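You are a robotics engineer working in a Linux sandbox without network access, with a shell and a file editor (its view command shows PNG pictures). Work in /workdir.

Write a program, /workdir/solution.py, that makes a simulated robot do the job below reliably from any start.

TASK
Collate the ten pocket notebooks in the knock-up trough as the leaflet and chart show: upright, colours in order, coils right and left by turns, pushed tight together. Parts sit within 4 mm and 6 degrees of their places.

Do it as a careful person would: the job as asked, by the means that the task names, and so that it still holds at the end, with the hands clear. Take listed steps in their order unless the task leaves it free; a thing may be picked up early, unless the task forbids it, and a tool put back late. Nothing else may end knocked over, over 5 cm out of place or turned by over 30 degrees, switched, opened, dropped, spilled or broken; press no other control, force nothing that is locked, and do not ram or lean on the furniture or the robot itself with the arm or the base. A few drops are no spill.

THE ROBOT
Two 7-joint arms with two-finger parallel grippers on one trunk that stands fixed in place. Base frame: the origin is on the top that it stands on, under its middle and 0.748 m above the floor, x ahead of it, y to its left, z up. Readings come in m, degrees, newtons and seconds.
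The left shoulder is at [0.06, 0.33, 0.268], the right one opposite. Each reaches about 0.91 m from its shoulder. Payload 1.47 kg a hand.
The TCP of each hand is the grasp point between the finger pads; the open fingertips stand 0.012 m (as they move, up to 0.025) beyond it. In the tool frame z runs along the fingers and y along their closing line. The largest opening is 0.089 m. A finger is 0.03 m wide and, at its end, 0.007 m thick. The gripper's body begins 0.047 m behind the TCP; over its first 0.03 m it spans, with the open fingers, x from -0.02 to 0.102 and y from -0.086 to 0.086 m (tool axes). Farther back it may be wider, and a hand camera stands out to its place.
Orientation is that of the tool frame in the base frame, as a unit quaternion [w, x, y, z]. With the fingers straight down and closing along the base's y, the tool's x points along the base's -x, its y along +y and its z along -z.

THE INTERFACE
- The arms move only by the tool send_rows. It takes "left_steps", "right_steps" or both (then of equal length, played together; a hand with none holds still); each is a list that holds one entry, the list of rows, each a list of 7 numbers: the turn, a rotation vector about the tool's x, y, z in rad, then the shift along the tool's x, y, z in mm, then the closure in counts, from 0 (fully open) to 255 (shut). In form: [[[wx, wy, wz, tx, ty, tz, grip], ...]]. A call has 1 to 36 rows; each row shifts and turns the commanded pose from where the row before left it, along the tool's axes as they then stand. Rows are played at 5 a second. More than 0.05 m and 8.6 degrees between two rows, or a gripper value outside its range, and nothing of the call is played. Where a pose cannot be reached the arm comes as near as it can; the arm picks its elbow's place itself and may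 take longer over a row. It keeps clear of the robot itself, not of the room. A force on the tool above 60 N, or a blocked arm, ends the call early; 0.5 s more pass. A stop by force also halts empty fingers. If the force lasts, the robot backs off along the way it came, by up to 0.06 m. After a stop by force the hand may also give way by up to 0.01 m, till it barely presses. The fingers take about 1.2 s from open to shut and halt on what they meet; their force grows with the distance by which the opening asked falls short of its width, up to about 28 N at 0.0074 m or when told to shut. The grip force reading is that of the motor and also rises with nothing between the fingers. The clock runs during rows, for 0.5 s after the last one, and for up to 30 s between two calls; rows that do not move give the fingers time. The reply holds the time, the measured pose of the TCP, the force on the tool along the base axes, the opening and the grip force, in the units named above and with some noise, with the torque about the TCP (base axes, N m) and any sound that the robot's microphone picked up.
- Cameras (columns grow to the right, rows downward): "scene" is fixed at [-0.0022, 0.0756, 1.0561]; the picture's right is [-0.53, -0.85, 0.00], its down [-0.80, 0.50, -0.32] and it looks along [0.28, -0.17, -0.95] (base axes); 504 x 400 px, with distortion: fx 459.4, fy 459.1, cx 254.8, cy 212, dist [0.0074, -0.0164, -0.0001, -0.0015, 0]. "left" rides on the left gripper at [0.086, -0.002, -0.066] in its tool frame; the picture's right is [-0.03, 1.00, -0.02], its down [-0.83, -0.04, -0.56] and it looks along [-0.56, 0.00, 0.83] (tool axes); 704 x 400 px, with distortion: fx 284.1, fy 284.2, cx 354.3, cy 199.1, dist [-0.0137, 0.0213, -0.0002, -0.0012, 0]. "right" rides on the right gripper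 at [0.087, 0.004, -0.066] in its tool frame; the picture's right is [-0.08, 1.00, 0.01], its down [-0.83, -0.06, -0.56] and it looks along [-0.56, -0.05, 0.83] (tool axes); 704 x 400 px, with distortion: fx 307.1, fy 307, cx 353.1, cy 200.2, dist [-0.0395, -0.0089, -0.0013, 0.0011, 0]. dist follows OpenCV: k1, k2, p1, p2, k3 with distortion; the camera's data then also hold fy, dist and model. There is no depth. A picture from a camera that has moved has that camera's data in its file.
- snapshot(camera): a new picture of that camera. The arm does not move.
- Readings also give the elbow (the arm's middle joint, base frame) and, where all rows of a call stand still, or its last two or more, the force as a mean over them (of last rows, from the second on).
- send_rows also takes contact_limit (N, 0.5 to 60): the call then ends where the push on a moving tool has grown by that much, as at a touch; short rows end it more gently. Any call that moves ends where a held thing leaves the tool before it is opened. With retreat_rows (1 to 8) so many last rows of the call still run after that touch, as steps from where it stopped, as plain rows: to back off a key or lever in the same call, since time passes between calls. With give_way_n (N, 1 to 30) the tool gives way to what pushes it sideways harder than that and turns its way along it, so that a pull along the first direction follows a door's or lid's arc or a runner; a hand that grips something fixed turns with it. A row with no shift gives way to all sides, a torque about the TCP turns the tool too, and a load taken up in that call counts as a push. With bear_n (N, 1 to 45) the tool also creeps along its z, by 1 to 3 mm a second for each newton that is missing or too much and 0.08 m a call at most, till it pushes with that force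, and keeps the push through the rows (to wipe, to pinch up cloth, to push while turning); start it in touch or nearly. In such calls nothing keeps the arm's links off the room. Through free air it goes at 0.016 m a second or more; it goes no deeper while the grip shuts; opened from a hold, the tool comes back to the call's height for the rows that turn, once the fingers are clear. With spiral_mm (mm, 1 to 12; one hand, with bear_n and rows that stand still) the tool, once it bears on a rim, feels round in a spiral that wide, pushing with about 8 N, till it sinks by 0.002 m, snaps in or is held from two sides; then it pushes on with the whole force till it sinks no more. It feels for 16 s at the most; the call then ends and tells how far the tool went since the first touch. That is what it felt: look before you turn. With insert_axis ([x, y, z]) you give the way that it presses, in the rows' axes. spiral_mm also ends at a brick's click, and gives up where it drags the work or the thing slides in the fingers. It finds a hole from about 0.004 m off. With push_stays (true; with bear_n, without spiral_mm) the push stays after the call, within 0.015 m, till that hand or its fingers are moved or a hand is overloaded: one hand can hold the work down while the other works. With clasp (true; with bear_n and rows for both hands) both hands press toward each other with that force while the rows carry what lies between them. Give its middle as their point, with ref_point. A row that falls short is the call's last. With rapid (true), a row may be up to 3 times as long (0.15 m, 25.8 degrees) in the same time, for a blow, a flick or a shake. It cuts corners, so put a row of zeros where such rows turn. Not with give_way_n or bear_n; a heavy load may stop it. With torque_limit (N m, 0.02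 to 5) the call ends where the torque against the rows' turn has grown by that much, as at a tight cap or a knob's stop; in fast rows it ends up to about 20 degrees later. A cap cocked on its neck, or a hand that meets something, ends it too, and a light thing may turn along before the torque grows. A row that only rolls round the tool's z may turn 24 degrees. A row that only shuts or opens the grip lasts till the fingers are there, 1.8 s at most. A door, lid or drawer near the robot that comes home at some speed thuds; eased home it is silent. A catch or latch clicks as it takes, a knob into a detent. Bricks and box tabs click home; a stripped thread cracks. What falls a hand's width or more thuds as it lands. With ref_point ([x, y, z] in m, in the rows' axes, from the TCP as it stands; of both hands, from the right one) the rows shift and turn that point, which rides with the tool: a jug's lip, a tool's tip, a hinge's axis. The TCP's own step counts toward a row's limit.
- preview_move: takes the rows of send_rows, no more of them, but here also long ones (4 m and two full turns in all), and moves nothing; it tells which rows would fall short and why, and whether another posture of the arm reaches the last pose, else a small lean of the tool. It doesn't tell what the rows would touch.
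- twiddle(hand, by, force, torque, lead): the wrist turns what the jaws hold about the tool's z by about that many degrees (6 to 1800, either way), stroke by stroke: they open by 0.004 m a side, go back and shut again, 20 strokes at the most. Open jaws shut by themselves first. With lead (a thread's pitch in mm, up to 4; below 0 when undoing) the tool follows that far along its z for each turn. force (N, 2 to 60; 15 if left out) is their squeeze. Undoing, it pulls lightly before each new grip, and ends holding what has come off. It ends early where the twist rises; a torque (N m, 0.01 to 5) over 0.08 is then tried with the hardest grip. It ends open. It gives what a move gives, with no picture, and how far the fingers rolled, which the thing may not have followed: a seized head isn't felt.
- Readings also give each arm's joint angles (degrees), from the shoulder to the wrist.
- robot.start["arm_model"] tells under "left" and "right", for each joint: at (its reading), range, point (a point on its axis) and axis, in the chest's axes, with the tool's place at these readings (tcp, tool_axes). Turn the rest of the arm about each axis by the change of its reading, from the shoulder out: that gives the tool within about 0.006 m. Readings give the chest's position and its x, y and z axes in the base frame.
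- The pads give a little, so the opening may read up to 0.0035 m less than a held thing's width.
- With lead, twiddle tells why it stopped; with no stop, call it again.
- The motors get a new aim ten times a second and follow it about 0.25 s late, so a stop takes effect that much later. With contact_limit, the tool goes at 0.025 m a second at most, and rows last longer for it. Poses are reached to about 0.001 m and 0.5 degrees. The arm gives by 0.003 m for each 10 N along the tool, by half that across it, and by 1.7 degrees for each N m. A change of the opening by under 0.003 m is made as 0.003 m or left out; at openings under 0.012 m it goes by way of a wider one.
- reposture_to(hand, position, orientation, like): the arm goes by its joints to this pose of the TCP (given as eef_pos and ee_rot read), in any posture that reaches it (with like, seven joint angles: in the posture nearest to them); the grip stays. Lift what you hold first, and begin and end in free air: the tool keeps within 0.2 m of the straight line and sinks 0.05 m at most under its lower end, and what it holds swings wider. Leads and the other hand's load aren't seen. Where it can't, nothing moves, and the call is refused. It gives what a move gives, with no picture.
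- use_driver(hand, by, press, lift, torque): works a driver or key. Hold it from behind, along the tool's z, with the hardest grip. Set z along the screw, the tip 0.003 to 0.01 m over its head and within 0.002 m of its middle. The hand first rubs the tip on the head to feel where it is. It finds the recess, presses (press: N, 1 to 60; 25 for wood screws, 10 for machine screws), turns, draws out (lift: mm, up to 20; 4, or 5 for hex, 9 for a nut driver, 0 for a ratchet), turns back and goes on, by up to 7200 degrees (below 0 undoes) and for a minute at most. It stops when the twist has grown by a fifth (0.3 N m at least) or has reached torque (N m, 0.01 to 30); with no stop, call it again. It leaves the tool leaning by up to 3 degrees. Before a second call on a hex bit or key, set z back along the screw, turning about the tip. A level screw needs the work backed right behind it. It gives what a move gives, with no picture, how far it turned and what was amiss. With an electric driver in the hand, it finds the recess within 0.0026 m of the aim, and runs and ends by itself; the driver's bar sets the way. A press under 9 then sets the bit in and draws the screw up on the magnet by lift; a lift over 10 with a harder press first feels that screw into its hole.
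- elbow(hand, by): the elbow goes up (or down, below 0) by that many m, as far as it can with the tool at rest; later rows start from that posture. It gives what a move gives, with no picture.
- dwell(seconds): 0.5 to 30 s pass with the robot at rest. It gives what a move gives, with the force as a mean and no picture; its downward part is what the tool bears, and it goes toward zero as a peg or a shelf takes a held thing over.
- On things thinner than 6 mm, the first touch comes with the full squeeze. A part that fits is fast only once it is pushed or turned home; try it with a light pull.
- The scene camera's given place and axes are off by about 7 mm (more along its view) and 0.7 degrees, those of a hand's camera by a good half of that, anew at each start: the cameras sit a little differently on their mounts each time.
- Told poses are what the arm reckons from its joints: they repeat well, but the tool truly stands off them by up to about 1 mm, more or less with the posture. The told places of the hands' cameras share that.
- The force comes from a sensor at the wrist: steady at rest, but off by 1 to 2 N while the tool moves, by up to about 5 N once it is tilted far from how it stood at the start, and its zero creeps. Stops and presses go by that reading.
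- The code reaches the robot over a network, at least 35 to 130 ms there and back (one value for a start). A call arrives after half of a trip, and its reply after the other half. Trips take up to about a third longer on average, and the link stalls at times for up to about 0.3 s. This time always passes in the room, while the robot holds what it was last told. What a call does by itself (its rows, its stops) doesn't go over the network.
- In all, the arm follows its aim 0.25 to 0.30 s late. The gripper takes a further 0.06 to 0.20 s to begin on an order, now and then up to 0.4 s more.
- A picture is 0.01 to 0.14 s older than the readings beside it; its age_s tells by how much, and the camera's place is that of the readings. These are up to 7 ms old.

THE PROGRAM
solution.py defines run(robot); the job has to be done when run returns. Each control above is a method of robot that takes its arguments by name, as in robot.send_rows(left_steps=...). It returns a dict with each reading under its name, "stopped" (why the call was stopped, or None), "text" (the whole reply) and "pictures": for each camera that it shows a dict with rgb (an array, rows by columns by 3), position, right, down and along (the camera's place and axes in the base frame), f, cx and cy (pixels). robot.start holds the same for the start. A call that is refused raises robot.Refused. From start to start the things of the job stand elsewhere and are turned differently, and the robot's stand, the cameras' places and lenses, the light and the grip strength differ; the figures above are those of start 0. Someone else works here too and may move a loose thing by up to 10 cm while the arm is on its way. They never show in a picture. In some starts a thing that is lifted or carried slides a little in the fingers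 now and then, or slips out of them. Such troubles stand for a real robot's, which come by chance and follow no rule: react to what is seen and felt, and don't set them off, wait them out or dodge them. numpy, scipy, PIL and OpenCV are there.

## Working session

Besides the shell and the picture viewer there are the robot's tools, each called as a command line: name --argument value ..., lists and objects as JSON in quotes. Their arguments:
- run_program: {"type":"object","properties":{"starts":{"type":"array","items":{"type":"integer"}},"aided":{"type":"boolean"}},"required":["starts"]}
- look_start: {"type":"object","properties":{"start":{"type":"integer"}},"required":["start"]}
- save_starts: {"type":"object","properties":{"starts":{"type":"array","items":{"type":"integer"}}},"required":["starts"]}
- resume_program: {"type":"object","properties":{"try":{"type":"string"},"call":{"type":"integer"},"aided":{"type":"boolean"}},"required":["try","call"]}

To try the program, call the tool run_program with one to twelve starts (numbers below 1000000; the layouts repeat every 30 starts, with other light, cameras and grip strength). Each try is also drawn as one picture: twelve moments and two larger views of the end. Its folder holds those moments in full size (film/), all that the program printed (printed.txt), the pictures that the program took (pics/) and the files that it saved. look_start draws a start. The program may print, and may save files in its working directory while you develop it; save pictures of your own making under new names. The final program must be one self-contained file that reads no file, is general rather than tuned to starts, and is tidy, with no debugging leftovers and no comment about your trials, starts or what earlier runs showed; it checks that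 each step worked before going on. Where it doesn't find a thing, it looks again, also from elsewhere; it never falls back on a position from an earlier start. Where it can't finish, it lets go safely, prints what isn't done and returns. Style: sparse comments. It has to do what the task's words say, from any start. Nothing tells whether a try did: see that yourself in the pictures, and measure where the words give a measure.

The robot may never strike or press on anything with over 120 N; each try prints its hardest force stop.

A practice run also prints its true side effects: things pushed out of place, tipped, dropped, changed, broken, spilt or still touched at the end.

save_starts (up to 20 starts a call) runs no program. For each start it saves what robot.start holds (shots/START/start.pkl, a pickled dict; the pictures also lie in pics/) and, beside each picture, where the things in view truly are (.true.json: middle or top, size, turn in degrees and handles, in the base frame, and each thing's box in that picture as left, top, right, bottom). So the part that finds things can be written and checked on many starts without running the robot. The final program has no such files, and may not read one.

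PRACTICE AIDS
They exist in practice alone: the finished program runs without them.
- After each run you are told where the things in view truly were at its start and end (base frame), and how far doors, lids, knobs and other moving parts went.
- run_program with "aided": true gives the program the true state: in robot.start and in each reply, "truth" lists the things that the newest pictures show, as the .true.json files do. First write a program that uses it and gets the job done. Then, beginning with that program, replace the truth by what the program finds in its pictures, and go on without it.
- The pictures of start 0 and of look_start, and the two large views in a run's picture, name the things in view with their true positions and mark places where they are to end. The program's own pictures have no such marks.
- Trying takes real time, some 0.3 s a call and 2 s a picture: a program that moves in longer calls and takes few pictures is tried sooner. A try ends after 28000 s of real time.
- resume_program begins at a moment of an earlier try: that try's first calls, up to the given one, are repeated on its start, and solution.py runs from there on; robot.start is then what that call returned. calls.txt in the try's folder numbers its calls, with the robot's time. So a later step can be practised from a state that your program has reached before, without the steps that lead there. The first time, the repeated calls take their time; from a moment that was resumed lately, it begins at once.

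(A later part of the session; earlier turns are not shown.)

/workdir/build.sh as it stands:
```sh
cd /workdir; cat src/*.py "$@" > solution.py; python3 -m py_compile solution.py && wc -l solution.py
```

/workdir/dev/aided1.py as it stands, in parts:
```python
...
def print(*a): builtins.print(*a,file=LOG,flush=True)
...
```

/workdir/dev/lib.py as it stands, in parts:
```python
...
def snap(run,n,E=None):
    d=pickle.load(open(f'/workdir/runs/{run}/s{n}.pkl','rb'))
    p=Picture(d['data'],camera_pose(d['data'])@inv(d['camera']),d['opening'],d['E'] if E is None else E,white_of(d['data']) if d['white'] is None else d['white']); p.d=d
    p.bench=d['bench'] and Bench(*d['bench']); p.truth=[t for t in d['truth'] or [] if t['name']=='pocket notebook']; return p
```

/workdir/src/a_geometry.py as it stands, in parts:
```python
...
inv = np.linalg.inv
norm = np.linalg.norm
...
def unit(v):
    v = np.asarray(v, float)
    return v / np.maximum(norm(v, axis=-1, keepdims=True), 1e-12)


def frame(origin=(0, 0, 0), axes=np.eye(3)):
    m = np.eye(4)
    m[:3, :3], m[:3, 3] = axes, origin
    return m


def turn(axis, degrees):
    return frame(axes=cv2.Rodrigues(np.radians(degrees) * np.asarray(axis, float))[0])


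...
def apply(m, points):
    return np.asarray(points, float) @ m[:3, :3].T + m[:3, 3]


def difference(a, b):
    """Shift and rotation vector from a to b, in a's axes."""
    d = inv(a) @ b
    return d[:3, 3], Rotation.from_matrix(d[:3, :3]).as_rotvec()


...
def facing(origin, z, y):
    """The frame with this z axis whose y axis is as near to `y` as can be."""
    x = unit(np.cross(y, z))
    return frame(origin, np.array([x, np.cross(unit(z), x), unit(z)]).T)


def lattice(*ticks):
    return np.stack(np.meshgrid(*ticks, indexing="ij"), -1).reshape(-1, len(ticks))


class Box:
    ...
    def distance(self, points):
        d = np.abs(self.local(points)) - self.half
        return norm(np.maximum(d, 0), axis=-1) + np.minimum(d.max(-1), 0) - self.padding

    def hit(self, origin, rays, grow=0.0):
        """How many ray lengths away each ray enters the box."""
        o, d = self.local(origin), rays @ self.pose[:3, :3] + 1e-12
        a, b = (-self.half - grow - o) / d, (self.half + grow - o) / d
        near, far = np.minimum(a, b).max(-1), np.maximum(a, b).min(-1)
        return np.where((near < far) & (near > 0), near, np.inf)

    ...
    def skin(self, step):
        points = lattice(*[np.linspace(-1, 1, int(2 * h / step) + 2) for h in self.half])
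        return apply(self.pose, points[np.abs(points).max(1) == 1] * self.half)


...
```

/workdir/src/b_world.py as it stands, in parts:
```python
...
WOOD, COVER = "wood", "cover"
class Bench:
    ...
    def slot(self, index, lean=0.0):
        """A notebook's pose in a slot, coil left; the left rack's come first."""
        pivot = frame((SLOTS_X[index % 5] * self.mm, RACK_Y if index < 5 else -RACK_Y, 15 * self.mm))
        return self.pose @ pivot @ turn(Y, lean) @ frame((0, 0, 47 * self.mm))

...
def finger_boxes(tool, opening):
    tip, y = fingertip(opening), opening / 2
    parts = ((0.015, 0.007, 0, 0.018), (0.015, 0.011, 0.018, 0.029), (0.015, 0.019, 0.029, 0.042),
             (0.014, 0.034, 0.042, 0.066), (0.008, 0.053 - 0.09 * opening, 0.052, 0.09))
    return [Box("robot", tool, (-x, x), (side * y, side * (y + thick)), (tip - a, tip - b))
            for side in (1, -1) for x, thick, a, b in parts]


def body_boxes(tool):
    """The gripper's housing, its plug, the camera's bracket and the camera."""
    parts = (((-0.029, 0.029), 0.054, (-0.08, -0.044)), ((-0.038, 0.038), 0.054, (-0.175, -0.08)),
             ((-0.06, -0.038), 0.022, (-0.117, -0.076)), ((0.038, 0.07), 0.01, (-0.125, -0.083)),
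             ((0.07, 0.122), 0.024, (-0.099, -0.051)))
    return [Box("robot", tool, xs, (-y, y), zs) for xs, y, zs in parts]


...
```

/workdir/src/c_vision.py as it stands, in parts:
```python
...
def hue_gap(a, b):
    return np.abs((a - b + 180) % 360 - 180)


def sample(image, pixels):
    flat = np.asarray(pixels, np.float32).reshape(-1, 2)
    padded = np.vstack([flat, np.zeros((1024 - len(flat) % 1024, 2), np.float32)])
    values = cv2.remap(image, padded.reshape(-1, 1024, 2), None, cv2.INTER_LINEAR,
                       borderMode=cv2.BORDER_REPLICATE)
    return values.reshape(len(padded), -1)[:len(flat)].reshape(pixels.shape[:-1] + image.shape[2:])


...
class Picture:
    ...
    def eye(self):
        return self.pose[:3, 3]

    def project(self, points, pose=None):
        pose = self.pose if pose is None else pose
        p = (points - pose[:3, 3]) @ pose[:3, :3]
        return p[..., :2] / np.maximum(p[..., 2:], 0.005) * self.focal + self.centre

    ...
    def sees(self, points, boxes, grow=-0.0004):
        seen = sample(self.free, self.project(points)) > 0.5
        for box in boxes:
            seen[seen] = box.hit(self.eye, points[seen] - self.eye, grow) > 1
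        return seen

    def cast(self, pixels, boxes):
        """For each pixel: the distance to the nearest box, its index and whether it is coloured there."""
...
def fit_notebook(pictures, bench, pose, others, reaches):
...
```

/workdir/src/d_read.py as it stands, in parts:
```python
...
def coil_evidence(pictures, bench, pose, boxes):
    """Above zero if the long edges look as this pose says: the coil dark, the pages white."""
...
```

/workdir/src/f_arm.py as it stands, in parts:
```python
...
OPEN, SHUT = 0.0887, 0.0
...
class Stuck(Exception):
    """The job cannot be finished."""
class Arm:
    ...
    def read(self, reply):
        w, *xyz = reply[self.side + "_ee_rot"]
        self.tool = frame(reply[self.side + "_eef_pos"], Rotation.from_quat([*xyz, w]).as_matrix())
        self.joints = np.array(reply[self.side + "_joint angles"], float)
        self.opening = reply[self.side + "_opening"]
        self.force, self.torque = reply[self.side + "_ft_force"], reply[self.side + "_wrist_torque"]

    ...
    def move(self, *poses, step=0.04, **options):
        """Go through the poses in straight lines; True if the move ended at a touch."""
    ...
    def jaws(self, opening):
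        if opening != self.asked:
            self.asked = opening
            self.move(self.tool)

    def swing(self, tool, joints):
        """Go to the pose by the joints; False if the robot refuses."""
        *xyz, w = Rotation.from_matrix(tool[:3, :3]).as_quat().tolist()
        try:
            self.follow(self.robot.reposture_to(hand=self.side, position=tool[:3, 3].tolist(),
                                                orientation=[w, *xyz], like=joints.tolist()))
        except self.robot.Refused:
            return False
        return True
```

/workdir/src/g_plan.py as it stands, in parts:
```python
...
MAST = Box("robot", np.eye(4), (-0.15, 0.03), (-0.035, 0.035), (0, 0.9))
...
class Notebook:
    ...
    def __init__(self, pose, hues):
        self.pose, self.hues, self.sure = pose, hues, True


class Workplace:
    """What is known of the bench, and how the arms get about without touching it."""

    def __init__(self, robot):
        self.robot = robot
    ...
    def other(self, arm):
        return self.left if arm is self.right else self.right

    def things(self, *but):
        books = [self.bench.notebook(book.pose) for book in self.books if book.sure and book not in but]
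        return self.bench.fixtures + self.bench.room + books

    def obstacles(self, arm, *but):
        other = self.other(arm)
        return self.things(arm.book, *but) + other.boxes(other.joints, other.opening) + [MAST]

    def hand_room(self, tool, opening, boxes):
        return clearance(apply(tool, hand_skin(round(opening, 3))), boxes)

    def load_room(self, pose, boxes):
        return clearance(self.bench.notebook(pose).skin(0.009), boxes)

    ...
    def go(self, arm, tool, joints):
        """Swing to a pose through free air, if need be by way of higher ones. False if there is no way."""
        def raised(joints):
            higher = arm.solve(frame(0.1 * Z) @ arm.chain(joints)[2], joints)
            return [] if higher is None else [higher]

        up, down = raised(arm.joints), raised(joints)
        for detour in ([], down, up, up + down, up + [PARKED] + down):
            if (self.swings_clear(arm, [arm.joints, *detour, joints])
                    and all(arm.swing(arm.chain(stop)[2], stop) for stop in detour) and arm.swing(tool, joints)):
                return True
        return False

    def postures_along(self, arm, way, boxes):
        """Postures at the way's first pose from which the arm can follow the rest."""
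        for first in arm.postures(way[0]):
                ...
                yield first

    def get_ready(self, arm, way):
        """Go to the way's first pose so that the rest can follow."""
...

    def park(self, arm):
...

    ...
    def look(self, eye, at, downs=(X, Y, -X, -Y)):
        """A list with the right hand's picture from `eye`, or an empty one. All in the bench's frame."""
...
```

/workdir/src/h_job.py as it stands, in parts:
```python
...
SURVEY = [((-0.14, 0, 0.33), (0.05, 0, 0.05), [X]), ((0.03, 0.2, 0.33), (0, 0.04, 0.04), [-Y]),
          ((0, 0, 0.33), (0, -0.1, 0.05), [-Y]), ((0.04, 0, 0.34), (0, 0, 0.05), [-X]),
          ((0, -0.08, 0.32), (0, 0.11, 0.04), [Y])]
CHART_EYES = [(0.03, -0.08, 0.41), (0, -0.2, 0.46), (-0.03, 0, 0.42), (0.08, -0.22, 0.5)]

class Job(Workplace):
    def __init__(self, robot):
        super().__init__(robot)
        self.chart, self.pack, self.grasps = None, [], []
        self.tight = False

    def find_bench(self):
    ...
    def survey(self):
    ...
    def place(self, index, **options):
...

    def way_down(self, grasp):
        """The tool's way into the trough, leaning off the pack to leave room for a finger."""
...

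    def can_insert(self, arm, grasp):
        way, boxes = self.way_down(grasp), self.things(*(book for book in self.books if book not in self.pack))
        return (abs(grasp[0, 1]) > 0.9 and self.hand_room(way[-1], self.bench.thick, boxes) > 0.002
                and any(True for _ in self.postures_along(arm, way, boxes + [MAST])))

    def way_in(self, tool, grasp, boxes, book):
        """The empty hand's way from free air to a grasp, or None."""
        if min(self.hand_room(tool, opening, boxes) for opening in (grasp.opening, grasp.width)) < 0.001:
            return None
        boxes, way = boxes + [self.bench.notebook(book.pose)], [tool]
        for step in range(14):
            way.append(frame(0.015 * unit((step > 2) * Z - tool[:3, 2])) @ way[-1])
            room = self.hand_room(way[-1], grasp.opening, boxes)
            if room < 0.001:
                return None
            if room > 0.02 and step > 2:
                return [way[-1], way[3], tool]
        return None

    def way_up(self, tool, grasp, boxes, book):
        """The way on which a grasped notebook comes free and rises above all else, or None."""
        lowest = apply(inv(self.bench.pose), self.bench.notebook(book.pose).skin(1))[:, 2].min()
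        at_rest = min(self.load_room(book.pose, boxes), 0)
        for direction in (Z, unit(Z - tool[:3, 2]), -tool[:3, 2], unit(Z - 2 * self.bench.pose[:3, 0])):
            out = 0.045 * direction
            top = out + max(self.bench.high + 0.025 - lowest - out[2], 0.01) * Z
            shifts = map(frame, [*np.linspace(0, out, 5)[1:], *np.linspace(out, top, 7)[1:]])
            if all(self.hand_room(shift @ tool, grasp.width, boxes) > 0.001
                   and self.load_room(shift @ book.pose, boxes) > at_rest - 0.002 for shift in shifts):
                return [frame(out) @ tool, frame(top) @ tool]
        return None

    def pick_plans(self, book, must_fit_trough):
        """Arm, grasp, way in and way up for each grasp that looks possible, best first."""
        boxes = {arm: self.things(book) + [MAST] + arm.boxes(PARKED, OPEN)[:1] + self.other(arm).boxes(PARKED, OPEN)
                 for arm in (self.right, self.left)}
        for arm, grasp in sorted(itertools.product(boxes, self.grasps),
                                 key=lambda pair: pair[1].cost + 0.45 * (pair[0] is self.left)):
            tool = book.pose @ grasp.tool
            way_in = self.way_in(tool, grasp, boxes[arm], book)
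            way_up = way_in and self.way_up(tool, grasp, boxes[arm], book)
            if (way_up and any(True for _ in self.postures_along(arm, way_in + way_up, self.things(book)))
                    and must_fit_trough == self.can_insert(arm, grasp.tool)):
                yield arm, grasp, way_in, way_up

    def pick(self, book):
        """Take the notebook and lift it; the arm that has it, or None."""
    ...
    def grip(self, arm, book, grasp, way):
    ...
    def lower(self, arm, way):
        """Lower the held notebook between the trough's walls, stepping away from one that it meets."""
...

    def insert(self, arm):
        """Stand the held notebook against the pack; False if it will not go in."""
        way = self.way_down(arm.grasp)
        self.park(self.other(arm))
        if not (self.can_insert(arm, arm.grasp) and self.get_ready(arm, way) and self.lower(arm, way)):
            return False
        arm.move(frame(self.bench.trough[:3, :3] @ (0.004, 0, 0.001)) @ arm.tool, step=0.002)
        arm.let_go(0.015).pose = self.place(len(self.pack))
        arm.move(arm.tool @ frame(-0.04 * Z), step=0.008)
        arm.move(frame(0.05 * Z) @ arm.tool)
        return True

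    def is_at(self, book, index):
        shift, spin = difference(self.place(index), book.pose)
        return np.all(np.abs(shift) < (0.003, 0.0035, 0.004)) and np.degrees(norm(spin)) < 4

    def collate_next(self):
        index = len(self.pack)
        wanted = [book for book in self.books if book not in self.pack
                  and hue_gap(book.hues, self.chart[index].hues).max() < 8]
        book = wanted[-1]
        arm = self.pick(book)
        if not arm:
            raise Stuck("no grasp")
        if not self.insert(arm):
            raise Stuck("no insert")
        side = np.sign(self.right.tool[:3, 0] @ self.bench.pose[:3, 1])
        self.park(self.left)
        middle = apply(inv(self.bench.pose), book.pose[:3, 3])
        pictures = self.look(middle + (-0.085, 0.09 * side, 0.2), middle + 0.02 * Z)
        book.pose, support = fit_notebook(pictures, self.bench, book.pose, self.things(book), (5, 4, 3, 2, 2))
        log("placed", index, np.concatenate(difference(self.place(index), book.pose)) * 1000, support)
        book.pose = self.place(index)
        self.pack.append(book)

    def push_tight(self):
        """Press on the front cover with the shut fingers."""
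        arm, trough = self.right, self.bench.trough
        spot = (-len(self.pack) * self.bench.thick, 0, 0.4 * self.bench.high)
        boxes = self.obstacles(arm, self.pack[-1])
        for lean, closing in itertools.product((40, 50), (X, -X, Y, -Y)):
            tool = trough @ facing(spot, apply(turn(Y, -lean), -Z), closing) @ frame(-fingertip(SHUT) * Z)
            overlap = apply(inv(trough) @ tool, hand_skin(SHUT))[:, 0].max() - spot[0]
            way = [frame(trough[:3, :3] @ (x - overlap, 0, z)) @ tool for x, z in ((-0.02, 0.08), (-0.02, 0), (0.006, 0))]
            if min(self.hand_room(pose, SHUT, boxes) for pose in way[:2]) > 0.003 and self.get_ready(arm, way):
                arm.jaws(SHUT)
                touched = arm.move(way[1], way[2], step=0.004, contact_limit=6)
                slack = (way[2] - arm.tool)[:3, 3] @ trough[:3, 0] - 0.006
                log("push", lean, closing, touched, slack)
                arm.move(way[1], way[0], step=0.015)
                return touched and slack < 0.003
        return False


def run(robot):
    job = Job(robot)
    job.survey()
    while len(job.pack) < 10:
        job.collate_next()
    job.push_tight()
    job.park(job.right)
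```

View /workdir/v/a.png

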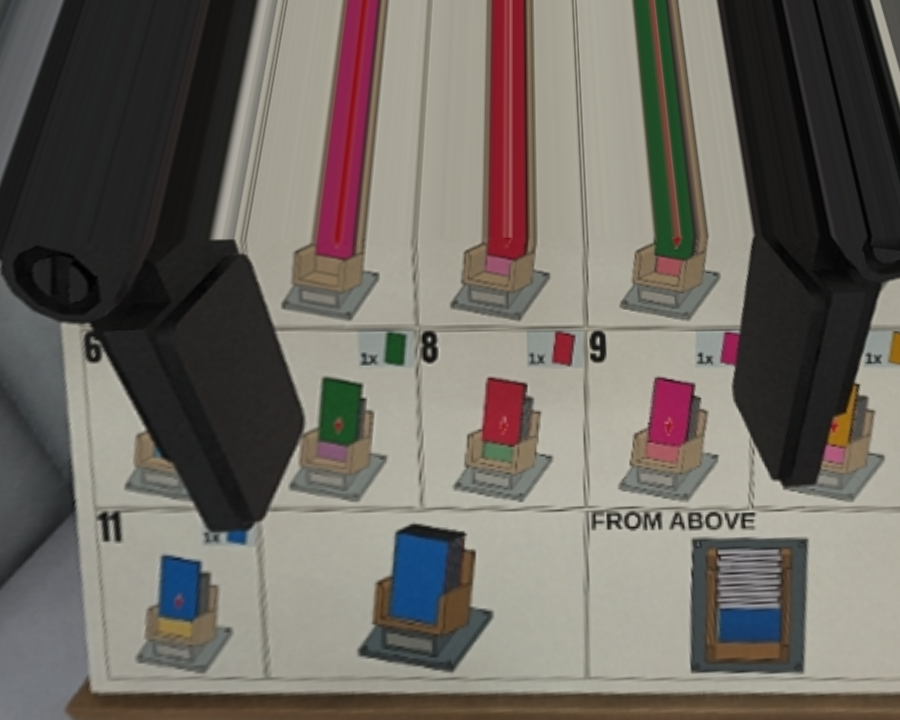

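```bash
cd /workdir && cat > src/e_search.py <<'E'
# ---------------------------------------------------------------- a notebook astray

def palette(hues, grey):
    """How a surface's pixels spread over 90 hues by 10 saturations, if a share of them is grey."""
    hue, saturation = lattice(np.arange(2, 360, 4), np.arange(0.05, 1, 0.1)).T
    vivid = np.exp(-0.5 * (hue_gap(hue[:, None], np.array(hues)).min(1) / (16 - 9 * saturation)) ** 2)
    vivid *= np.exp(-0.5 * ((saturation - 0.55) / 0.15) ** 2) if hues is WOOD_HUES else np.clip(saturation - 0.2, 0, 0.6)
    dull = np.exp(-saturation / 0.07)
    return (1 - grey) * vivid / vivid.sum() + grey * dull / dull.sum() + 0.0003


class Search:
    """Looks for one notebook by its hues, in pictures of a scene that is otherwise known."""

    def __init__(self, pictures, bench, hues, boxes):
        self.pictures, self.bench, self.boxes = pictures, bench, boxes
        self.maps = [self.weigh(picture, palette(hues, 0.2)) for picture in pictures]
        self.spots = lattice([0], np.linspace(-35, 32, 8), np.linspace(-57, 57, 12)) * bench.mm

    def weigh(self, picture, cover):
        """Per second pixel: the log odds of the cover against what should show there, and its distance."""
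        bins = (picture.hue // 4 % 90 * 10 + picture.saturation * 10)[::2, ::2].astype(int)
        depth, index, _ = picture.cast(2.0 * lattice(*map(range, bins.shape))[:, ::-1], self.boxes)
        usual = np.zeros(bins.shape)
        for i in np.unique(index):
            box = self.boxes[i]
            grey = {WOOD: 0.1, COVER: 0.3, "boards": 0.6}.get(box.kind, 1)
            near = cv2.dilate(np.uint8(index == i).reshape(bins.shape), np.ones((3, 3)))
            usual = np.maximum(usual, near * palette(box.hues if box.kind == COVER else WOOD_HUES, grey)[bins])
        odds = np.clip(np.log(cover[bins] / usual), -2, 2) * picture.free[::2, ::2]
        return np.float32(odds), np.float32(depth.reshape(bins.shape))

    def at(self, view, points):
        picture, (odds, depth) = self.pictures[view], self.maps[view]
        pixels = picture.project(points) / 2
        return sample(odds, pixels) * (norm(points - picture.eye, axis=-1) < sample(depth, pixels) + 0.004)

    def score(self, poses):
        """The evidence on each pose's covers; little from flat angles, where they glare."""
        total = np.zeros(len(poses))
        flat = self.spots @ poses[:, :3, :3].transpose(0, 2, 1) + poses[:, None, :3, 3]
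        for view, picture in enumerate(self.pictures):
            sight = picture.eye - poses[:, :3, 3]
            square = np.sum(unit(sight) * poses[:, :3, 0], 1)
            points = flat + np.sign(square)[:, None, None] * poses[:, None, :3, 0] * self.bench.thick / 2
            odds = np.maximum(self.at(view, points), -4 * square[:, None] ** 2).mean(1)
            total += odds * np.abs(square) * (0.3 / np.maximum(norm(sight, axis=1), 0.2)) ** 2
        return total

    def best_pose(self, middles):
        """Breed poses from the likeliest of these middles."""
        random, count = np.random.default_rng(len(self.pictures)), 1500
        votes = sum(np.maximum(self.at(view, middles), -0.5) for view in range(len(self.pictures)))
        poses = np.tile(np.eye(4), (3 * count, 1, 1))
        poses[:, :3, 3] = random.choice(middles[np.argsort(-votes)[:150]], len(poses))
        poses[:, :3, :3] = Rotation.from_quat(random.normal(size=(len(poses), 4))).as_matrix()
        for spread, kept in zip(np.geomspace(0.012, 0.001, 24), np.geomspace(300, 20, 24).astype(int)):
            best = poses[np.argsort(-self.score(poses))[:kept]]
            steps = random.normal(size=(count, 6)) * spread * random.uniform(0.2, 1.2, (count, 1))
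            steps[::10, 3] = random.uniform(-0.1, 0.1, count // 10)
            changes = np.tile(np.eye(4), (count, 1, 1))
            changes[:, :3, 3], changes[:, :3, :3] = steps[:, :3], Rotation.from_rotvec(18 * steps[:, 3:]).as_matrix()
            poses = np.vstack([best, random.choice(best, count) @ changes])
        return fit_notebook(self.pictures, self.bench, best[0], self.boxes, (7, 5, 4))[0]

    def confirm(self, pose):
        """The pose fitted to the edges and turned the right way round, or None if it is not there."""
        pose, support = fit_notebook(self.pictures, self.bench, pose, self.boxes, (5, 4, 3, 2, 2))
        log("confirm", round(support, 2), self.score(pose[None]) * 100)
        if support < 0.6 or self.score(pose[None])[0] < 0.02:
            return None
        middle = frame(-1.6 * self.bench.mm * Y)
        ways = [pose @ middle @ turn(axis, 180) @ inv(middle) for axis in (0 * X, X, Y, Z)]
        log("marks", np.array([self.marks(way) for way in ways]))
        return ways[np.argmax(np.add([self.marks(way) for way in ways], (0.15, 0, 0, 0)))]

    def marks(self, pose):
        """How well the title on the front, the label on the back and the coil bear this pose out."""
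        total = coil_evidence(self.pictures, self.bench, pose, self.boxes)
        for picture in self.pictures:
            square = unit(picture.eye - pose[:3, 3]) @ pose[:3, 0]
            band, contrast, weight = ((31, 43), 0.35, 5) if square > 0 else ((45, 50), 0.1, 2)
            spots = lattice([4 * np.sign(square)], np.arange(-14, 13), [20, 57, *np.linspace(*band, 6)])
            points = apply(pose, spots * self.bench.mm)
            if picture.sees(points, self.boxes, 0.001).mean() > 0.9:
                rgb = sample(picture.rgb, picture.project(points)).reshape(-1, 8, 3).mean(0)
                pale = rgb.min(1) / rgb.max(1)
                shown = np.clip((pale[2:].mean() - pale[:2].mean()) / (1.1 - pale[:2].mean()) / contrast, 0, 1)
                total += weight * square ** 2 * (shown - 0.5)
        return total


E
cat > /tmp/e2.py <<'E'
import sys; sys.path.insert(0,'dev'); from ed import sub
sub('a','''padding=0.0):
        limits = np.sort(np.array([xs, ys, zs], float))
        self.kind, self.padding = kind, padding
''','''padding=0.0, hues=None):
        limits = np.sort(np.array([xs, ys, zs], float))
        self.kind, self.padding, self.hues = kind, padding, hues
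''')
sub('b','''WOOD, COVER = "wood", "cover"
''','''WOOD, COVER = "wood", "cover"
WOOD_HUES = (30, 40)
''','''    def box(self, kind, pose, *limits):
        return Box(kind, pose, *np.multiply(limits, self.mm))

    def notebook(self, pose):
        return self.box(COVER, pose, (-4, 4), (-39.5, 39.5), (-62, 62))
''','''    def box(self, kind, pose, *limits, hues=None):
        return Box(kind, pose, *np.multiply(limits, self.mm), hues=hues)

    def notebook(self, pose, hues=None):
        return self.box(COVER, pose, (-4, 4), (-39.5, 39.5), (-62, 62), hues=hues)
''')
sub('g','self.bench.notebook(book.pose) for book in self.books if book.sure','self.bench.notebook(book.pose, book.hues) for book in self.books if book.sure')
E
python3 /tmp/e2.py
cat >> dev/lib.py <<'E'
log=lambda *a:None
E
cat > dev/t7.py <<'E'
from lib import *
M=lambda S,P:np.array([S.marks(P@turn(a,180)) for a in (0*X,X,Y,Z)])
for run,n0 in (('012_start34',15),('012_start14',8),('012_start38',9)):
    pics=[snap(run,n) for n in range(n0,n0+5)]; b=pics[0].bench; bk=pics[0].d['books']
    P0,h=[(P,h) for P,h,s in bk if not s][0]; boxes=b.fixtures+b.room+[b.notebook(P,h) for P,h,s in bk if s]
    for sel in ([0],[0,1,2,3,4]):
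        ps=[pics[i] for i in sel]; S=Search(ps,b,h,boxes)
        P,sup=fit_notebook(ps,b,P0,boxes,(5,4,3,2,2))
        print(run,sel,round(sup,2),S.score(P[None])*100,M(S,P))
    P=S.best_pose(apply(b.pose,lattice(np.arange(-.35,.25,.01),np.arange(-.5,.5,.01),np.arange(-.004,.15,.012))))
    P,sup=fit_notebook(ps,b,P,boxes,(5,4,3,2,2)); print('  global',(P-P0)[:3,3]*1000,round(sup,2),S.score(P[None])*100,M(S,P))
for run in ('012_start31','012_start33','012_start36','012_start40','012_start41'):
  o=[]
  for n in range(7,17):
    p=snap(run,n); b=p.bench; bk=p.d['books']; k=len(p.d['pack'])
    i=int(np.argmin([norm(P[:3,3]-b.place(k,1)[:3,3]) for P,h,s in bk])); P0,h,_=bk[i]
    boxes=b.fixtures+b.room+[b.notebook(P,h) for j,(P,h,s) in enumerate(bk) if j!=i]
    S=Search([p],b,h,boxes); P,sup=fit_notebook([p],b,P0,boxes,(5,4,3,2,2)); m=M(S,P)
    o.append((sup*10,S.score(P[None])[0],m[0]-m[1:].max()))
  print(run); print(np.array(o).T)
  p=snap(run,1); px=lattice(np.arange(0,704,3.),np.arange(0,400,3.)); bx=b.fixtures+b.room+[b.notebook(b.slot(i)) for i in range(10)]; _,ix,_=p.cast(px,bx); w=np.array([bx[i].kind==WOOD for i in ix])&(sample(p.free,px)>.5)
  print(' wood',np.percentile(sample(p.hue,px[w]),(10,50,90)),np.percentile(sample(p.saturation,px[w]),(10,50,90,98))*100)
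E
python3 dev/t7.py
```

```text
012_start34 [0] 1.0 [7.5] [ 0.6 -0.5  0.5 -0.6]
012_start34 [0, 1, 2, 3, 4] 0.99 [12.2] [ 0.9 -0.5  0.5 -0.5]
  global [-15.1   5.9  41.6] 0.16 [10.6] [-0.2  0.1 -0.1  0.1]
012_start14 [0] 0.96 [23.5] [ 0.5 -0.4  0.4 -0.6]
012_start14 [0, 1, 2, 3, 4] 0.96 [25.1] [ 0.5 -0.3  0.3 -0.4]
  global [181.  123.9  80.8] 0.58 [65.1] [-0.  -1.4 -0.5  0. ]
012_start38 [0] 0.16 [-9.6] [ 0.4 -0.3  0.3 -0.6]
012_start38 [0, 1, 2, 3, 4] 0.21 [-11.1] [ 0.6 -0.4  0.4 -0.6]
  global [153.8  92.1 -31.3] 0.96 [380.6] [-8.8  7.5  2.8 -1.8]
012_start31
[[8.6 9.6 9.5 9.4 9.  9.1 9.7 9.7 8.6 8.9]
 [1.5 1.8 1.3 1.6 1.6 1.7 1.7 1.  1.6 1.6]
 [0.9 0.9 0.9 0.5 0.1 0.5 0.1 1.  0.1 0.4]]
 wood [27.  35.9 41.1] [23.4 51.1 56.1 61.6]
012_start33
[[ 9.5 10.  10.  10.  10.   9.6  7.3  9.7  9.5 10. ]
 [ 1.8  1.9  1.7  1.7  1.7  1.8  1.8  1.6  1.7  1.8]
 [ 0.8  1.   0.7  0.3  0.8  0.3  0.7  1.   0.8  0.6]]
 wood [ 32.5  35.  222.8] [ 5.6 47.  53.2 55.4]
012_start36
[[ 9.7 10.  10.  10.   9.7  9.4  9.8  9.6  9.5 10. ]
 [ 1.8  2.   1.6  1.8  1.7  1.7  1.8  1.8  1.7  1.8]
 [ 0.8  1.   0.7  0.2  0.8  0.2  0.8  1.   0.8  0.6]]
 wood [27.4 31.3 39.2] [ 9.8 52.3 59.1 61.9]
012_start40
[[10.   9.7  9.8 10.  10.  10.  10.  10.   9.6 10. ]
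 [ 1.7  1.8  1.6  1.5  1.5  1.6  1.6  1.   1.5  1.6]
 [ 0.8  1.   0.6  0.5  0.8  0.4  0.8  0.9  0.7  0.5]]
 wood [ 21.2  25.2 101.8] [ 8.9 48.  53.8 57.5]
012_start41
[[10.   7.8  9.4  9.7 10.   9.3  8.5  9.7  9.7  9.7]
 [ 1.6  1.1  1.6  1.7  1.5  1.6  1.6  1.7  1.5  1.6]
 [ 0.9  0.9  0.7  0.5  0.9  0.5  0.9  1.   0.8  1. ]]
 wood [ 28.8  31.3 236.1] [ 3.2 50.9 56.  65. ]
```

```bash
cd /workdir && cat > /tmp/e3.py <<'E'
import sys; sys.path.insert(0,'dev'); from ed import sub
sub('e',('    def best_pose(','        random, count'),'''    def best_pose(self):
        """Breed poses from the likeliest middles about the bench."""
        middles = apply(self.bench.pose, lattice(np.arange(-0.4, 0.25, 0.01), np.arange(-0.55, 0.55, 0.01),
                                                 np.arange(-0.004, 0.15, 0.012)))
''',('        return fit_notebook(self.pictures, self.bench, best[0]','    def marks('),'''        return best[0]

    def find(self, expected):
        """The notebook's likeliest pose, and whether the pictures really show it there."""
        poses, supports = zip(*[fit_notebook(self.pictures, self.bench, pose, self.boxes, (reach, 5, 4, 3, 2, 2))
                                for pose, reach in ((expected, 5), (self.best_pose(), 8))])
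        scores = self.score(np.array(poses))
        best = np.argmax(scores * np.square(supports) * (1.2, 1))
        middle = frame(-1.6 * self.bench.mm * Y)
        ways = [poses[best] @ middle @ turn(axis, 180) @ inv(middle) for axis in (0 * X, X, Y, Z)]
        log("find", len(self.pictures), np.multiply(supports, 100), scores * 100, np.array([self.marks(w) for w in ways]))
        pose = max(ways, key=lambda way: self.marks(way) + 0.4 * (norm(difference(expected, way)[1]) < 0.5))
        return pose, supports[best] > 0.6 and scores[best] > 0.03

''')
sub('f','''    def swing(self''','''    def let_go(self, opening):
        self.jaws(opening)
        book, self.book = self.book, None
        return book

    def swing(self''')
sub('g','''        self.pose, self.hues, self.sure = pose, hues, True
''','''        self.pose, self.hues, self.sure = pose, hues, True
        self.slot = pose

    @property
    def astray(self):
        return norm((self.pose - self.slot)[:3, 3]) > 0.01
''')
open('src/g_plan.py','w').write(open('src/g_plan.py').read().rstrip()+'''

    def look_closely(self, book, count):
        """Pictures of where the notebook is thought to be, from sides that differ and show its cover."""
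        to_bench, boxes, pictures = inv(self.bench.pose), self.things(book), []
        cover = apply(book.pose, lattice([0], (-30, 0, 30), range(-55, 56, 22)) * self.bench.mm)
        middle = book.pose[:3, 3]
        sides = np.array([apply(turn(Z, heading) @ turn(Y, tilt), Z)
                          for tilt in (15, 33, 50) for heading in range(0, 360, 30)])
        eyes = middle + 0.24 * sides
        seen = np.mean([np.min([box.hit(eye, cover - eye) for box in boxes], 0) > 0.99 for eye in eyes], 1)
        worth = (seen + 0.05) * np.clip(np.abs(sides @ book.pose[:3, 0]), 0.15, 0.65)
        worth /= 1 + norm(eyes - (self.right.tool @ self.right.camera)[:3, 3], axis=1)
        while len(pictures) < count and worth.max() > 0:
            best = worth.argmax()
            worth[best] = 0
            for picture in self.look(apply(to_bench, eyes[best]), apply(to_bench, middle)):
                pictures.append(picture)
                worth *= np.minimum(norm(sides - sides[best], axis=1), 0.9)
        return pictures


''') if False else None
s=open('src/g_plan.py').read().rstrip()
E
sed -i '/^open(.src\/g_plan.py.,.w.)/,$d' /tmp/e3.py && python3 /tmp/e3.py && python3 - <<'E'
s=open('/workdir/src/g_plan.py').read().rstrip()+'''

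    def look_closely(self, book, count):
        """Pictures of where the notebook is thought to be, from sides that differ and show its cover."""
        to_bench, boxes, pictures = inv(self.bench.pose), self.things(book), []
        cover = apply(book.pose, lattice([0], (-30, 0, 30), range(-55, 56, 22)) * self.bench.mm)
        middle = book.pose[:3, 3]
        sides = np.array([apply(turn(Z, heading) @ turn(Y, tilt), Z)
                          for tilt in (15, 33, 50) for heading in range(0, 360, 30)])
        eyes = middle + 0.24 * sides
        seen = np.mean([np.min([box.hit(eye, cover - eye) for box in boxes], 0) > 0.99 for eye in eyes], 1)
        worth = (seen + 0.05) * np.clip(np.abs(sides @ book.pose[:3, 0]), 0.15, 0.65)
        worth /= 1 + norm(eyes - (self.right.tool @ self.right.camera)[:3, 3], axis=1)
        while len(pictures) < count and worth.max() > 0:
            best = worth.argmax()
            worth[best] = 0
            for picture in self.look(apply(to_bench, eyes[best]), apply(to_bench, middle)):
                pictures.append(picture)
                worth *= np.minimum(norm(sides - sides[best], axis=1), 0.9)
        return pictures


'''
open('/workdir/src/g_plan.py','w').write(s)
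import sys; sys.path.insert(0,'/workdir/dev'); from ed import sub
sub('h','''CHART_EYES =''','''SURROUNDS = [((-0.08, y, 0.45), (x, 1.6 * y, 0)) for x, y in ((-0.25, -0.12), (0, -0.25), (-0.25, 0.12), (0, 0.2))]
CHART_EYES =''',
('    def can_insert(','    def way_in('),'''    def can_insert(self, arm, book, grasp):
        way, boxes = self.way_down(grasp), self.things(book)
        loose = [self.bench.notebook(other.pose) for other in self.books if other not in self.pack + [book]]
        return (abs(grasp[0, 1]) > 0.9 and self.hand_room(way[-1], self.bench.thick, boxes) > 0.002
                and self.load_room(way[-1] @ inv(grasp), loose) > 0.002
                and any(True for _ in self.postures_along(arm, way, boxes + [MAST])))

''','self.can_insert(arm, grasp.tool)','self.can_insert(arm, book, grasp.tool)',
('    def insert(self, arm):','    def push_tight('),'''    def insert(self, arm):
        """Stand the held notebook against the pack; False if it will not go in."""
        way = self.way_down(arm.grasp)
        self.park(self.other(arm))
        if not (self.can_insert(arm, arm.book, arm.grasp) and self.get_ready(arm, way) and self.lower(arm, way)):
            return False
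        arm.book.pose = self.place(len(self.pack))
        arm.move(frame(self.bench.trough[:3, :3] @ (0.004, 0, 0.001)) @ arm.tool, step=0.002)
        book = arm.let_go(0.015)
        book.sure = False
        arm.move(arm.tool @ frame(-0.04 * Z), step=0.008)
        arm.move(frame(0.05 * Z) @ arm.tool)
        self.locate(book, views=1)
        return True

    def meetings(self, giver, grasp):
        """Poses for the held notebook at which the two hands come from their own sides and from above."""
        given, taken = giver.grasp[:3, 2], grasp.tool[:3, 2]
        hands = facing((0, 0, 0), given - taken, given + taken + X / 99)
        for spot, forward, heading, slope in itertools.product(MEETING_SPOTS, (15, 50), (0, 25, -25), (0, 25, -25)):
            level = facing((0, 0, 0), Y if giver is self.right else -Y, -Z)
            yield (frame(apply(self.bench.pose, spot)) @ turn(Z, heading) @ turn(X, slope) @ turn(Y, -forward)
                   @ level @ inv(hands))

    def hand_over(self, giver):
        """Pass the notebook to the other hand, for a grasp that suits the trough better."""
        taker, book = self.other(giver), giver.book
        hand, boxes = finger_boxes(giver.grasp, giver.opening) + body_boxes(giver.grasp), self.things(book) + [MAST]
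        grasps = (grasp for grasp in self.grasps if self.hand_room(grasp.tool, grasp.opening, hand) > 0.015)
        grasps = sorted(itertools.islice(grasps, 12), key=lambda grasp: not self.can_insert(taker, book, grasp.tool))
        for poses in zip(*[self.meetings(giver, grasp) for grasp in grasps[:4]]):
            for grasp, pose in zip(grasps, poses):
                way_in = [pose @ grasp.tool @ frame(-back * Z) for back in (0.07, 0.04, 0)]
                way_out = [pose @ giver.grasp @ frame(-back * Z) for back in (0, 0.07)]
                if not any(True for _ in self.postures_along(taker, way_in, boxes)):
                    continue
                self.park(taker)
                if not self.get_ready(giver, way_out):
                    continue
                book.pose = pose
                taker.jaws(grasp.opening)
                if self.get_ready(taker, way_in):
                    self.grip(taker, book, grasp, way_in)
                    giver.let_go(min(giver.opening + 0.016, OPEN))
                    giver.move(way_out[1], step=0.012)
                    return True
        return False

    def lay_down(self, arm):
        """Set the held notebook on the free table before the bench, leaning so that it lies down."""
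        self.park(self.other(arm))
        for spot, tilt, heading, end in itertools.product(FREE_SPOTS, (90, 65, 40, 15), range(0, 360, 45), range(4)):
            pose = self.bench.pose @ frame(spot) @ turn(Z, heading) @ turn(Y, tilt) @ turn(X, 90 * end)
            if (pose @ arm.grasp)[2, 2] > (pose @ turn(Z, 180) @ arm.grasp)[2, 2]:
                pose = pose @ turn(Z, 180)
            drop = self.height_of(pose) + 10 * self.bench.mm
            way = [frame((height - drop) * Z) @ pose @ arm.grasp for height in (0.12, 0.03, -0.003)]
            if (way[0][2, 2] < -0.6 and self.hand_room(way[2], OPEN, self.obstacles(arm)) > -0.004
                    and self.load_room(way[1] @ inv(arm.grasp), self.obstacles(arm)) > 0.02 and self.get_ready(arm, way)):
                arm.move(way[1])
                arm.move(way[2], contact_limit=4)
                break
        else:
            arm.move(frame(-0.3 * Z) @ arm.tool, contact_limit=4)
        book = arm.let_go(min(arm.opening + 0.03, OPEN))
        book.pose, book.sure = arm.tool @ inv(arm.grasp), False
        arm.move(arm.tool @ frame(-0.05 * Z), step=0.01)

    def locate(self, book, views=3):
        """Look for the notebook where it is thought to be, then all about, till close views confirm it."""
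        self.park(self.left)
        pictures, boxes, overviews = [], self.things(book), iter((SURVEY, SURROUNDS))
        for _ in range(5):
            pictures += self.look_closely(book, views)
            expected, views = book.pose, 3
            book.pose, seen = Search(pictures, self.bench, book.hues, boxes).find(expected)
            if seen and norm((book.pose - expected)[:3, 3]) < 0.012:
                book.sure = True
                log("located", self.books.index(book))
                return
            if not seen:
                pictures += sum((self.look(*view) for view in next(overviews, [])), [])
                book.pose, _ = Search(pictures, self.bench, book.hues, boxes).find(expected)
        raise Stuck("a notebook that slipped away was not found")

    def is_near(self, book, index, shifts, degrees):
        shift, spin = difference(self.place(index), book.pose)
        return np.all(np.abs(shift) < shifts) and np.degrees(norm(spin)) < degrees

    def fetch(self):
        """Count the next notebook into the pack if it stands there, else take it up."""
        index = len(self.pack)
        wanted = [book for book in self.books[::-1] if book not in self.pack
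                  and hue_gap(book.hues, self.chart[index].hues).max() < 8]
        for book in sorted(wanted, key=lambda book: not book.astray):
            if self.is_near(book, index, (0.02, 0.005, 0.008), 20):
                loose = not self.is_near(book, index, (0.003, 0.005, 0.008), 4)
                log("placed", index, np.concatenate(difference(self.place(index), book.pose)) * 1000)
                book.pose = self.place(index)
                self.pack.append(book)
                if loose:
                    self.push_tight()
                return
            if self.pick(book):
                return
        raise Stuck("the next notebook cannot be grasped")

''',('def run(robot):',None),'''    def step(self):
        """Do what is due next; True once the job is done."""
        holder = next((arm for arm in (self.right, self.left) if arm.book), None)
        lost = next((book for book in self.books if not book.sure), None)
        if not self.chart:
            self.survey()
        elif holder:
            if not (self.insert(holder) or self.hand_over(holder)):
                self.lay_down(holder)
        elif lost:
            self.locate(lost)
        elif len(self.pack) < len(self.chart):
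            self.fetch()
        else:
            return self.push_tight()
        return False

    def collate(self):
        for _ in range(90):
            try:
                if self.step():
                    return
            except Mishap as mishap:
                print(f"Looking again: {mishap}")
        raise Stuck("too much went wrong")

    def withdraw(self):
        for arm in (self.right, self.left):
            if arm.book:
                self.lay_down(arm)
        for arm in (self.right, self.left):
            self.park(arm)


def run(robot):
    job = Job(robot)
    try:
        job.collate()
    except Stuck as reason:
        print(f"Not done: {reason}; {len(job.pack)} of 10 notebooks are in the pack.")
    job.withdraw()
''','''        return False


    def step(''','''        return False

    def step(''','''CHART_EYES =''','''MEETING_SPOTS = [(-0.13, 0, 0.22), (-0.06, 0, 0.3), (0, 0, 0.38)]
FREE_SPOTS = [(-0.19, y, 0) for y in (-0.08, 0.08, 0, -0.16, 0.16)] + [(0, y, 0) for y in (-0.36, 0.36)]
CHART_EYES =''',
'''        lowest = apply(inv(self.bench.pose), self.bench.notebook(book.pose).skin(1))[:, 2].min()
''','',' - lowest - ',' - self.height_of(book.pose) - ','''    def way_up(''','''    def height_of(self, pose):
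        """How far a notebook's lowest corner is above the racks' plates."""
        return apply(inv(self.bench.pose), self.bench.notebook(pose).skin(1))[:, 2].min()

    def way_up(''','''        self.tight = False
''','')
E
cat > dev/harness.py <<'E'


# ======== dev harness
import pickle, time, traceback
np.set_printoptions(suppress=True, precision=1, linewidth=220)
LOG = open('log.txt', 'w')
def log(*a): print(*a, file=LOG, flush=True)
JOB = []
def state(j):
    return dict(camera=j.right.camera, lcamera=j.left.camera, opening=j.right.opening, E=j.mount_error, white=j.white,
                bench=j.bench and (j.bench.pose, j.bench.scale), books=[(b.pose, b.hues, b.sure) for b in j.books], slots=[b.slot for b in j.books], pack=[j.books.index(b) for b in j.pack],
                chart=j.chart and [tuple(e) for e in j.chart], joints=(j.right.joints, j.left.joints),
                held=[(a.book and j.books.index(a.book), a.grasp, a.asked, a.opening) for a in (j.right, j.left)])
class Proxy:
    def __init__(s, r):
        s.r = r; s.start = r.start; s.Refused = r.Refused; s.n = 0; s.k = 0; s.truth = None
        pickle.dump(dict(r.start), open('start.pkl', 'wb'))
    def __getattr__(s, name):
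        def call(**k):
            s.k += 1
            try: r = getattr(s.r, name)(**k)
            except s.Refused as e:
                log(s.k, name, k.get('hand'), np.round(k.get('like', 0)), 'REFUSED', str(e)[:150]); raise
            h = k.get('hand') or ('left' if 'left_steps' in k else 'right')
            if name == 'snapshot':
                s.truth = r.get('truth')
                pickle.dump(dict(state(JOB[0]), data=r['pictures']['right'], truth=s.truth), open(f's{s.n}.pkl', 'wb')); log(s.k, 'snap', s.n); s.n += 1
            elif name == 'preview_move':
                if 'every row' not in r['text']: log(s.k, 'preview', r['text'][:200])
            else:
                j = JOB[0]; p = np.array(r[h + '_eef_pos']); p = apply(inv(j.bench.pose), p) if j.bench else p
                log(s.k, name[:6], h[0], r['time'], (p * 1000).round(), np.round(r[h + '_joint angles']), 'F', r[h + '_ft_force'], 'o', r[h + '_opening'], (r['stopped'] or '')[25:75])
            return r
        return call
_init = Job.__init__
def init(s, r): _init(s, r); JOB.append(s)
Job.__init__ = init
def traced(name):
    f = getattr(Job, name)
    def g(s, *a, **k):
        log('>', name, s.robot.k, a[0].side if a and isinstance(a[0], Arm) else '', (round(a[2].cost, 1), round(a[2].width, 3)) if name == 'grip' else ''); t = time.process_time()
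        if name != 'grip': pickle.dump(state(s), open(f'k{s.robot.k}.pkl', 'wb'))
        r = f(s, *a, **k)
        if name == 'locate':
            b = a[0]; P = inv(s.bench.pose) @ b.pose; T = [t for t in s.robot.truth or [] if t['name'] == 'pocket notebook']
            tr = min(T, key=lambda t: norm(t['centre'] - b.pose[:3, 3])) if T else None
            log('< LOC', (P[:3, 3] * 1000).round(), 'n', P[:3, 0], 'head', P[:3, 2], 'err', tr and ((b.pose[:3, 3] - tr['centre']) * 1000, tr.get('tilt'), round(np.degrees(np.arccos(P[2, 2])))))
        elif time.process_time() - t > 8 or r is False: log('<', name, r, 'cpu', round(time.process_time() - t))
        return r
    setattr(Job, name, g)
for _n in ('locate', 'pick', 'grip', 'insert', 'hand_over', 'lay_down', 'push_tight', 'shove'):
    if hasattr(Job, _n): traced(_n)
_run = run
def run(robot):
    t = time.process_time()
    _run(Proxy(robot))
    log('cpu', time.process_time() - t)
E
sh build.sh dev/harness.py
```

```text
1246 solution.py
```

run_program --starts '[14,38,43]' --aided true

```text
start 14: the program ran to its end; ended at 459 s after 264 calls; force stops 0; side effects: none; picture: runs/014_start14/film.png
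truly, at the start (base frame, m): pocket notebook middle [0.163, 0.182, 0.07], turned -58.0 degrees; pocket notebook middle [0.197, 0.203, 0.07], turned -58.0 degrees; pocket notebook middle [0.231, 0.224, 0.07], turned -58.0 degrees; pocket notebook middle [0.095, 0.139, 0.07], turned -58.0 degrees; pocket notebook middle [0.306, -0.2, 0.07], turned -58.0 degrees; pocket notebook middle [0.34, -0.179, 0.07], turned -58.0 degrees; pocket notebook middle [0.374, -0.158, 0.07], turned -58.0 degrees; pocket notebook middle [0.408, -0.137, 0.07], turned -58.0 degrees; pocket notebook middle [0.129, 0.161, 0.07], turned -58.0 degrees; pocket notebook middle [0.442, -0.116, 0.07], turned -58.0 degrees; leaflet middle [0.396, 0.32, 0.215], turned -58.0 degrees; collating chart middle [0.617, -0.037, 0.204], turned -58.0 degrees
truly, at the end (base frame, m): pocket notebook middle [0.266, 0.009, 0.101], turned -58.0 degrees; pocket notebook middle [0.272, 0.014, 0.098], turned 122.0 degrees; pocket notebook middle [0.278, 0.019, 0.095], turned -58.0 degrees; pocket notebook middle [0.253, 0.0, 0.106], turned -58.0 degrees; pocket notebook middle [0.284, 0.023, 0.093], turned 122.0 degrees; pocket notebook middle [0.298, 0.029, 0.087], turned 122.0 degrees; pocket notebook middle [0.304, 0.033, 0.084], turned -58.0 degrees; pocket notebook middle [0.311, 0.037, 0.082], turned 122.0 degrees; pocket notebook middle [0.259, 0.005, 0.104], turned 122.0 degrees; pocket notebook middle [0.291, 0.025, 0.09], turned -58.0 degrees

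start 38: the program ran to its end; ended at 376 s after 218 calls; force stops 0; side effects: none; picture: runs/014_start38/film.png
truly, at the start (base frame, m): pocket notebook middle [0.317, 0.049, 0.065], turned -94.0 degrees; pocket notebook middle [0.358, 0.046, 0.065], turned -94.0 degrees; pocket notebook middle [0.399, 0.043, 0.065], turned -94.0 degrees; pocket notebook middle [0.21, -0.345, 0.065], turned -94.0 degrees; pocket notebook middle [0.251, -0.348, 0.065], turned -94.0 degrees; pocket notebook middle [0.292, -0.351, 0.065], turned -94.0 degrees; pocket notebook middle [0.332, -0.353, 0.065], turned -94.0 degrees; pocket notebook middle [0.276, 0.051, 0.065], turned -94.0 degrees; pocket notebook middle [0.373, -0.356, 0.065], turned -94.0 degrees; collating chart middle [0.567, -0.384, 0.193], turned -94.0 degrees; leaflet middle [0.583, 0.027, 0.202], turned -94.0 degrees
truly, at the end (base frame, m): pocket notebook middle [0.297, -0.151, 0.096], turned -94.0 degrees; pocket notebook middle [0.305, -0.152, 0.093], turned 86.0 degrees; pocket notebook middle [0.313, -0.15, 0.09], turned -94.0 degrees; pocket notebook middle [0.282, -0.149, 0.102], turned -94.0 degrees; pocket notebook middle [0.32, -0.153, 0.088], turned 86.0 degrees; pocket notebook middle [0.336, -0.154, 0.082], turned 86.0 degrees; pocket notebook middle [0.343, -0.155, 0.079], turned -94.0 degrees; pocket notebook middle [0.351, -0.153, 0.076], turned 86.0 degrees; pocket notebook middle [0.29, -0.15, 0.099], turned 86.0 degrees; pocket notebook middle [0.328, -0.154, 0.085], turned -94.0 degrees

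start 43: the program ran to its end; ended at 385 s after 214 calls; force stops 0; side effects: none; picture: runs/014_start43/film.png
truly, at the start (base frame, m): pocket notebook middle [0.323, 0.181, 0.076], turned -97.0 degrees; pocket notebook middle [0.366, 0.175, 0.076], turned -97.0 degrees; pocket notebook middle [0.409, 0.17, 0.076], turned -97.0 degrees; pocket notebook middle [0.237, 0.192, 0.076], turned -97.0 degrees; pocket notebook middle [0.186, -0.205, 0.076], turned -97.0 degrees; pocket notebook middle [0.229, -0.21, 0.076], turned -97.0 degrees; pocket notebook middle [0.272, -0.216, 0.076], turned -97.0 degrees; pocket notebook middle [0.315, -0.222, 0.076], turned -97.0 degrees; pocket notebook middle [0.28, 0.186, 0.076], turned -97.0 degrees; pocket notebook middle [0.358, -0.227, 0.076], turned -97.0 degrees; collating chart middle [0.539, -0.281, 0.21], turned -98.0 degrees; leaflet middle [0.591, 0.141, 0.214], turned -97.0 degrees
truly, at the end (base frame, m): pocket notebook middle [0.293, -0.018, 0.109], turned -97.0 degrees; pocket notebook middle [0.302, -0.017, 0.106], turned 83.0 degrees; pocket notebook middle [0.31, -0.019, 0.103], turned -97.0 degrees; pocket notebook middle [0.277, -0.015, 0.115], turned -97.0 degrees; pocket notebook middle [0.318, -0.021, 0.1], turned 83.0 degrees; pocket notebook middle [0.334, -0.023, 0.095], turned 83.0 degrees; pocket notebook middle [0.342, -0.023, 0.092], turned -97.0 degrees; pocket notebook middle [0.35, -0.026, 0.089], turned 83.0 degrees; pocket notebook middle [0.285, -0.017, 0.112], turned 83.0 degrees; pocket notebook middle [0.326, -0.023, 0.097], turned -97.0 degrees
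```

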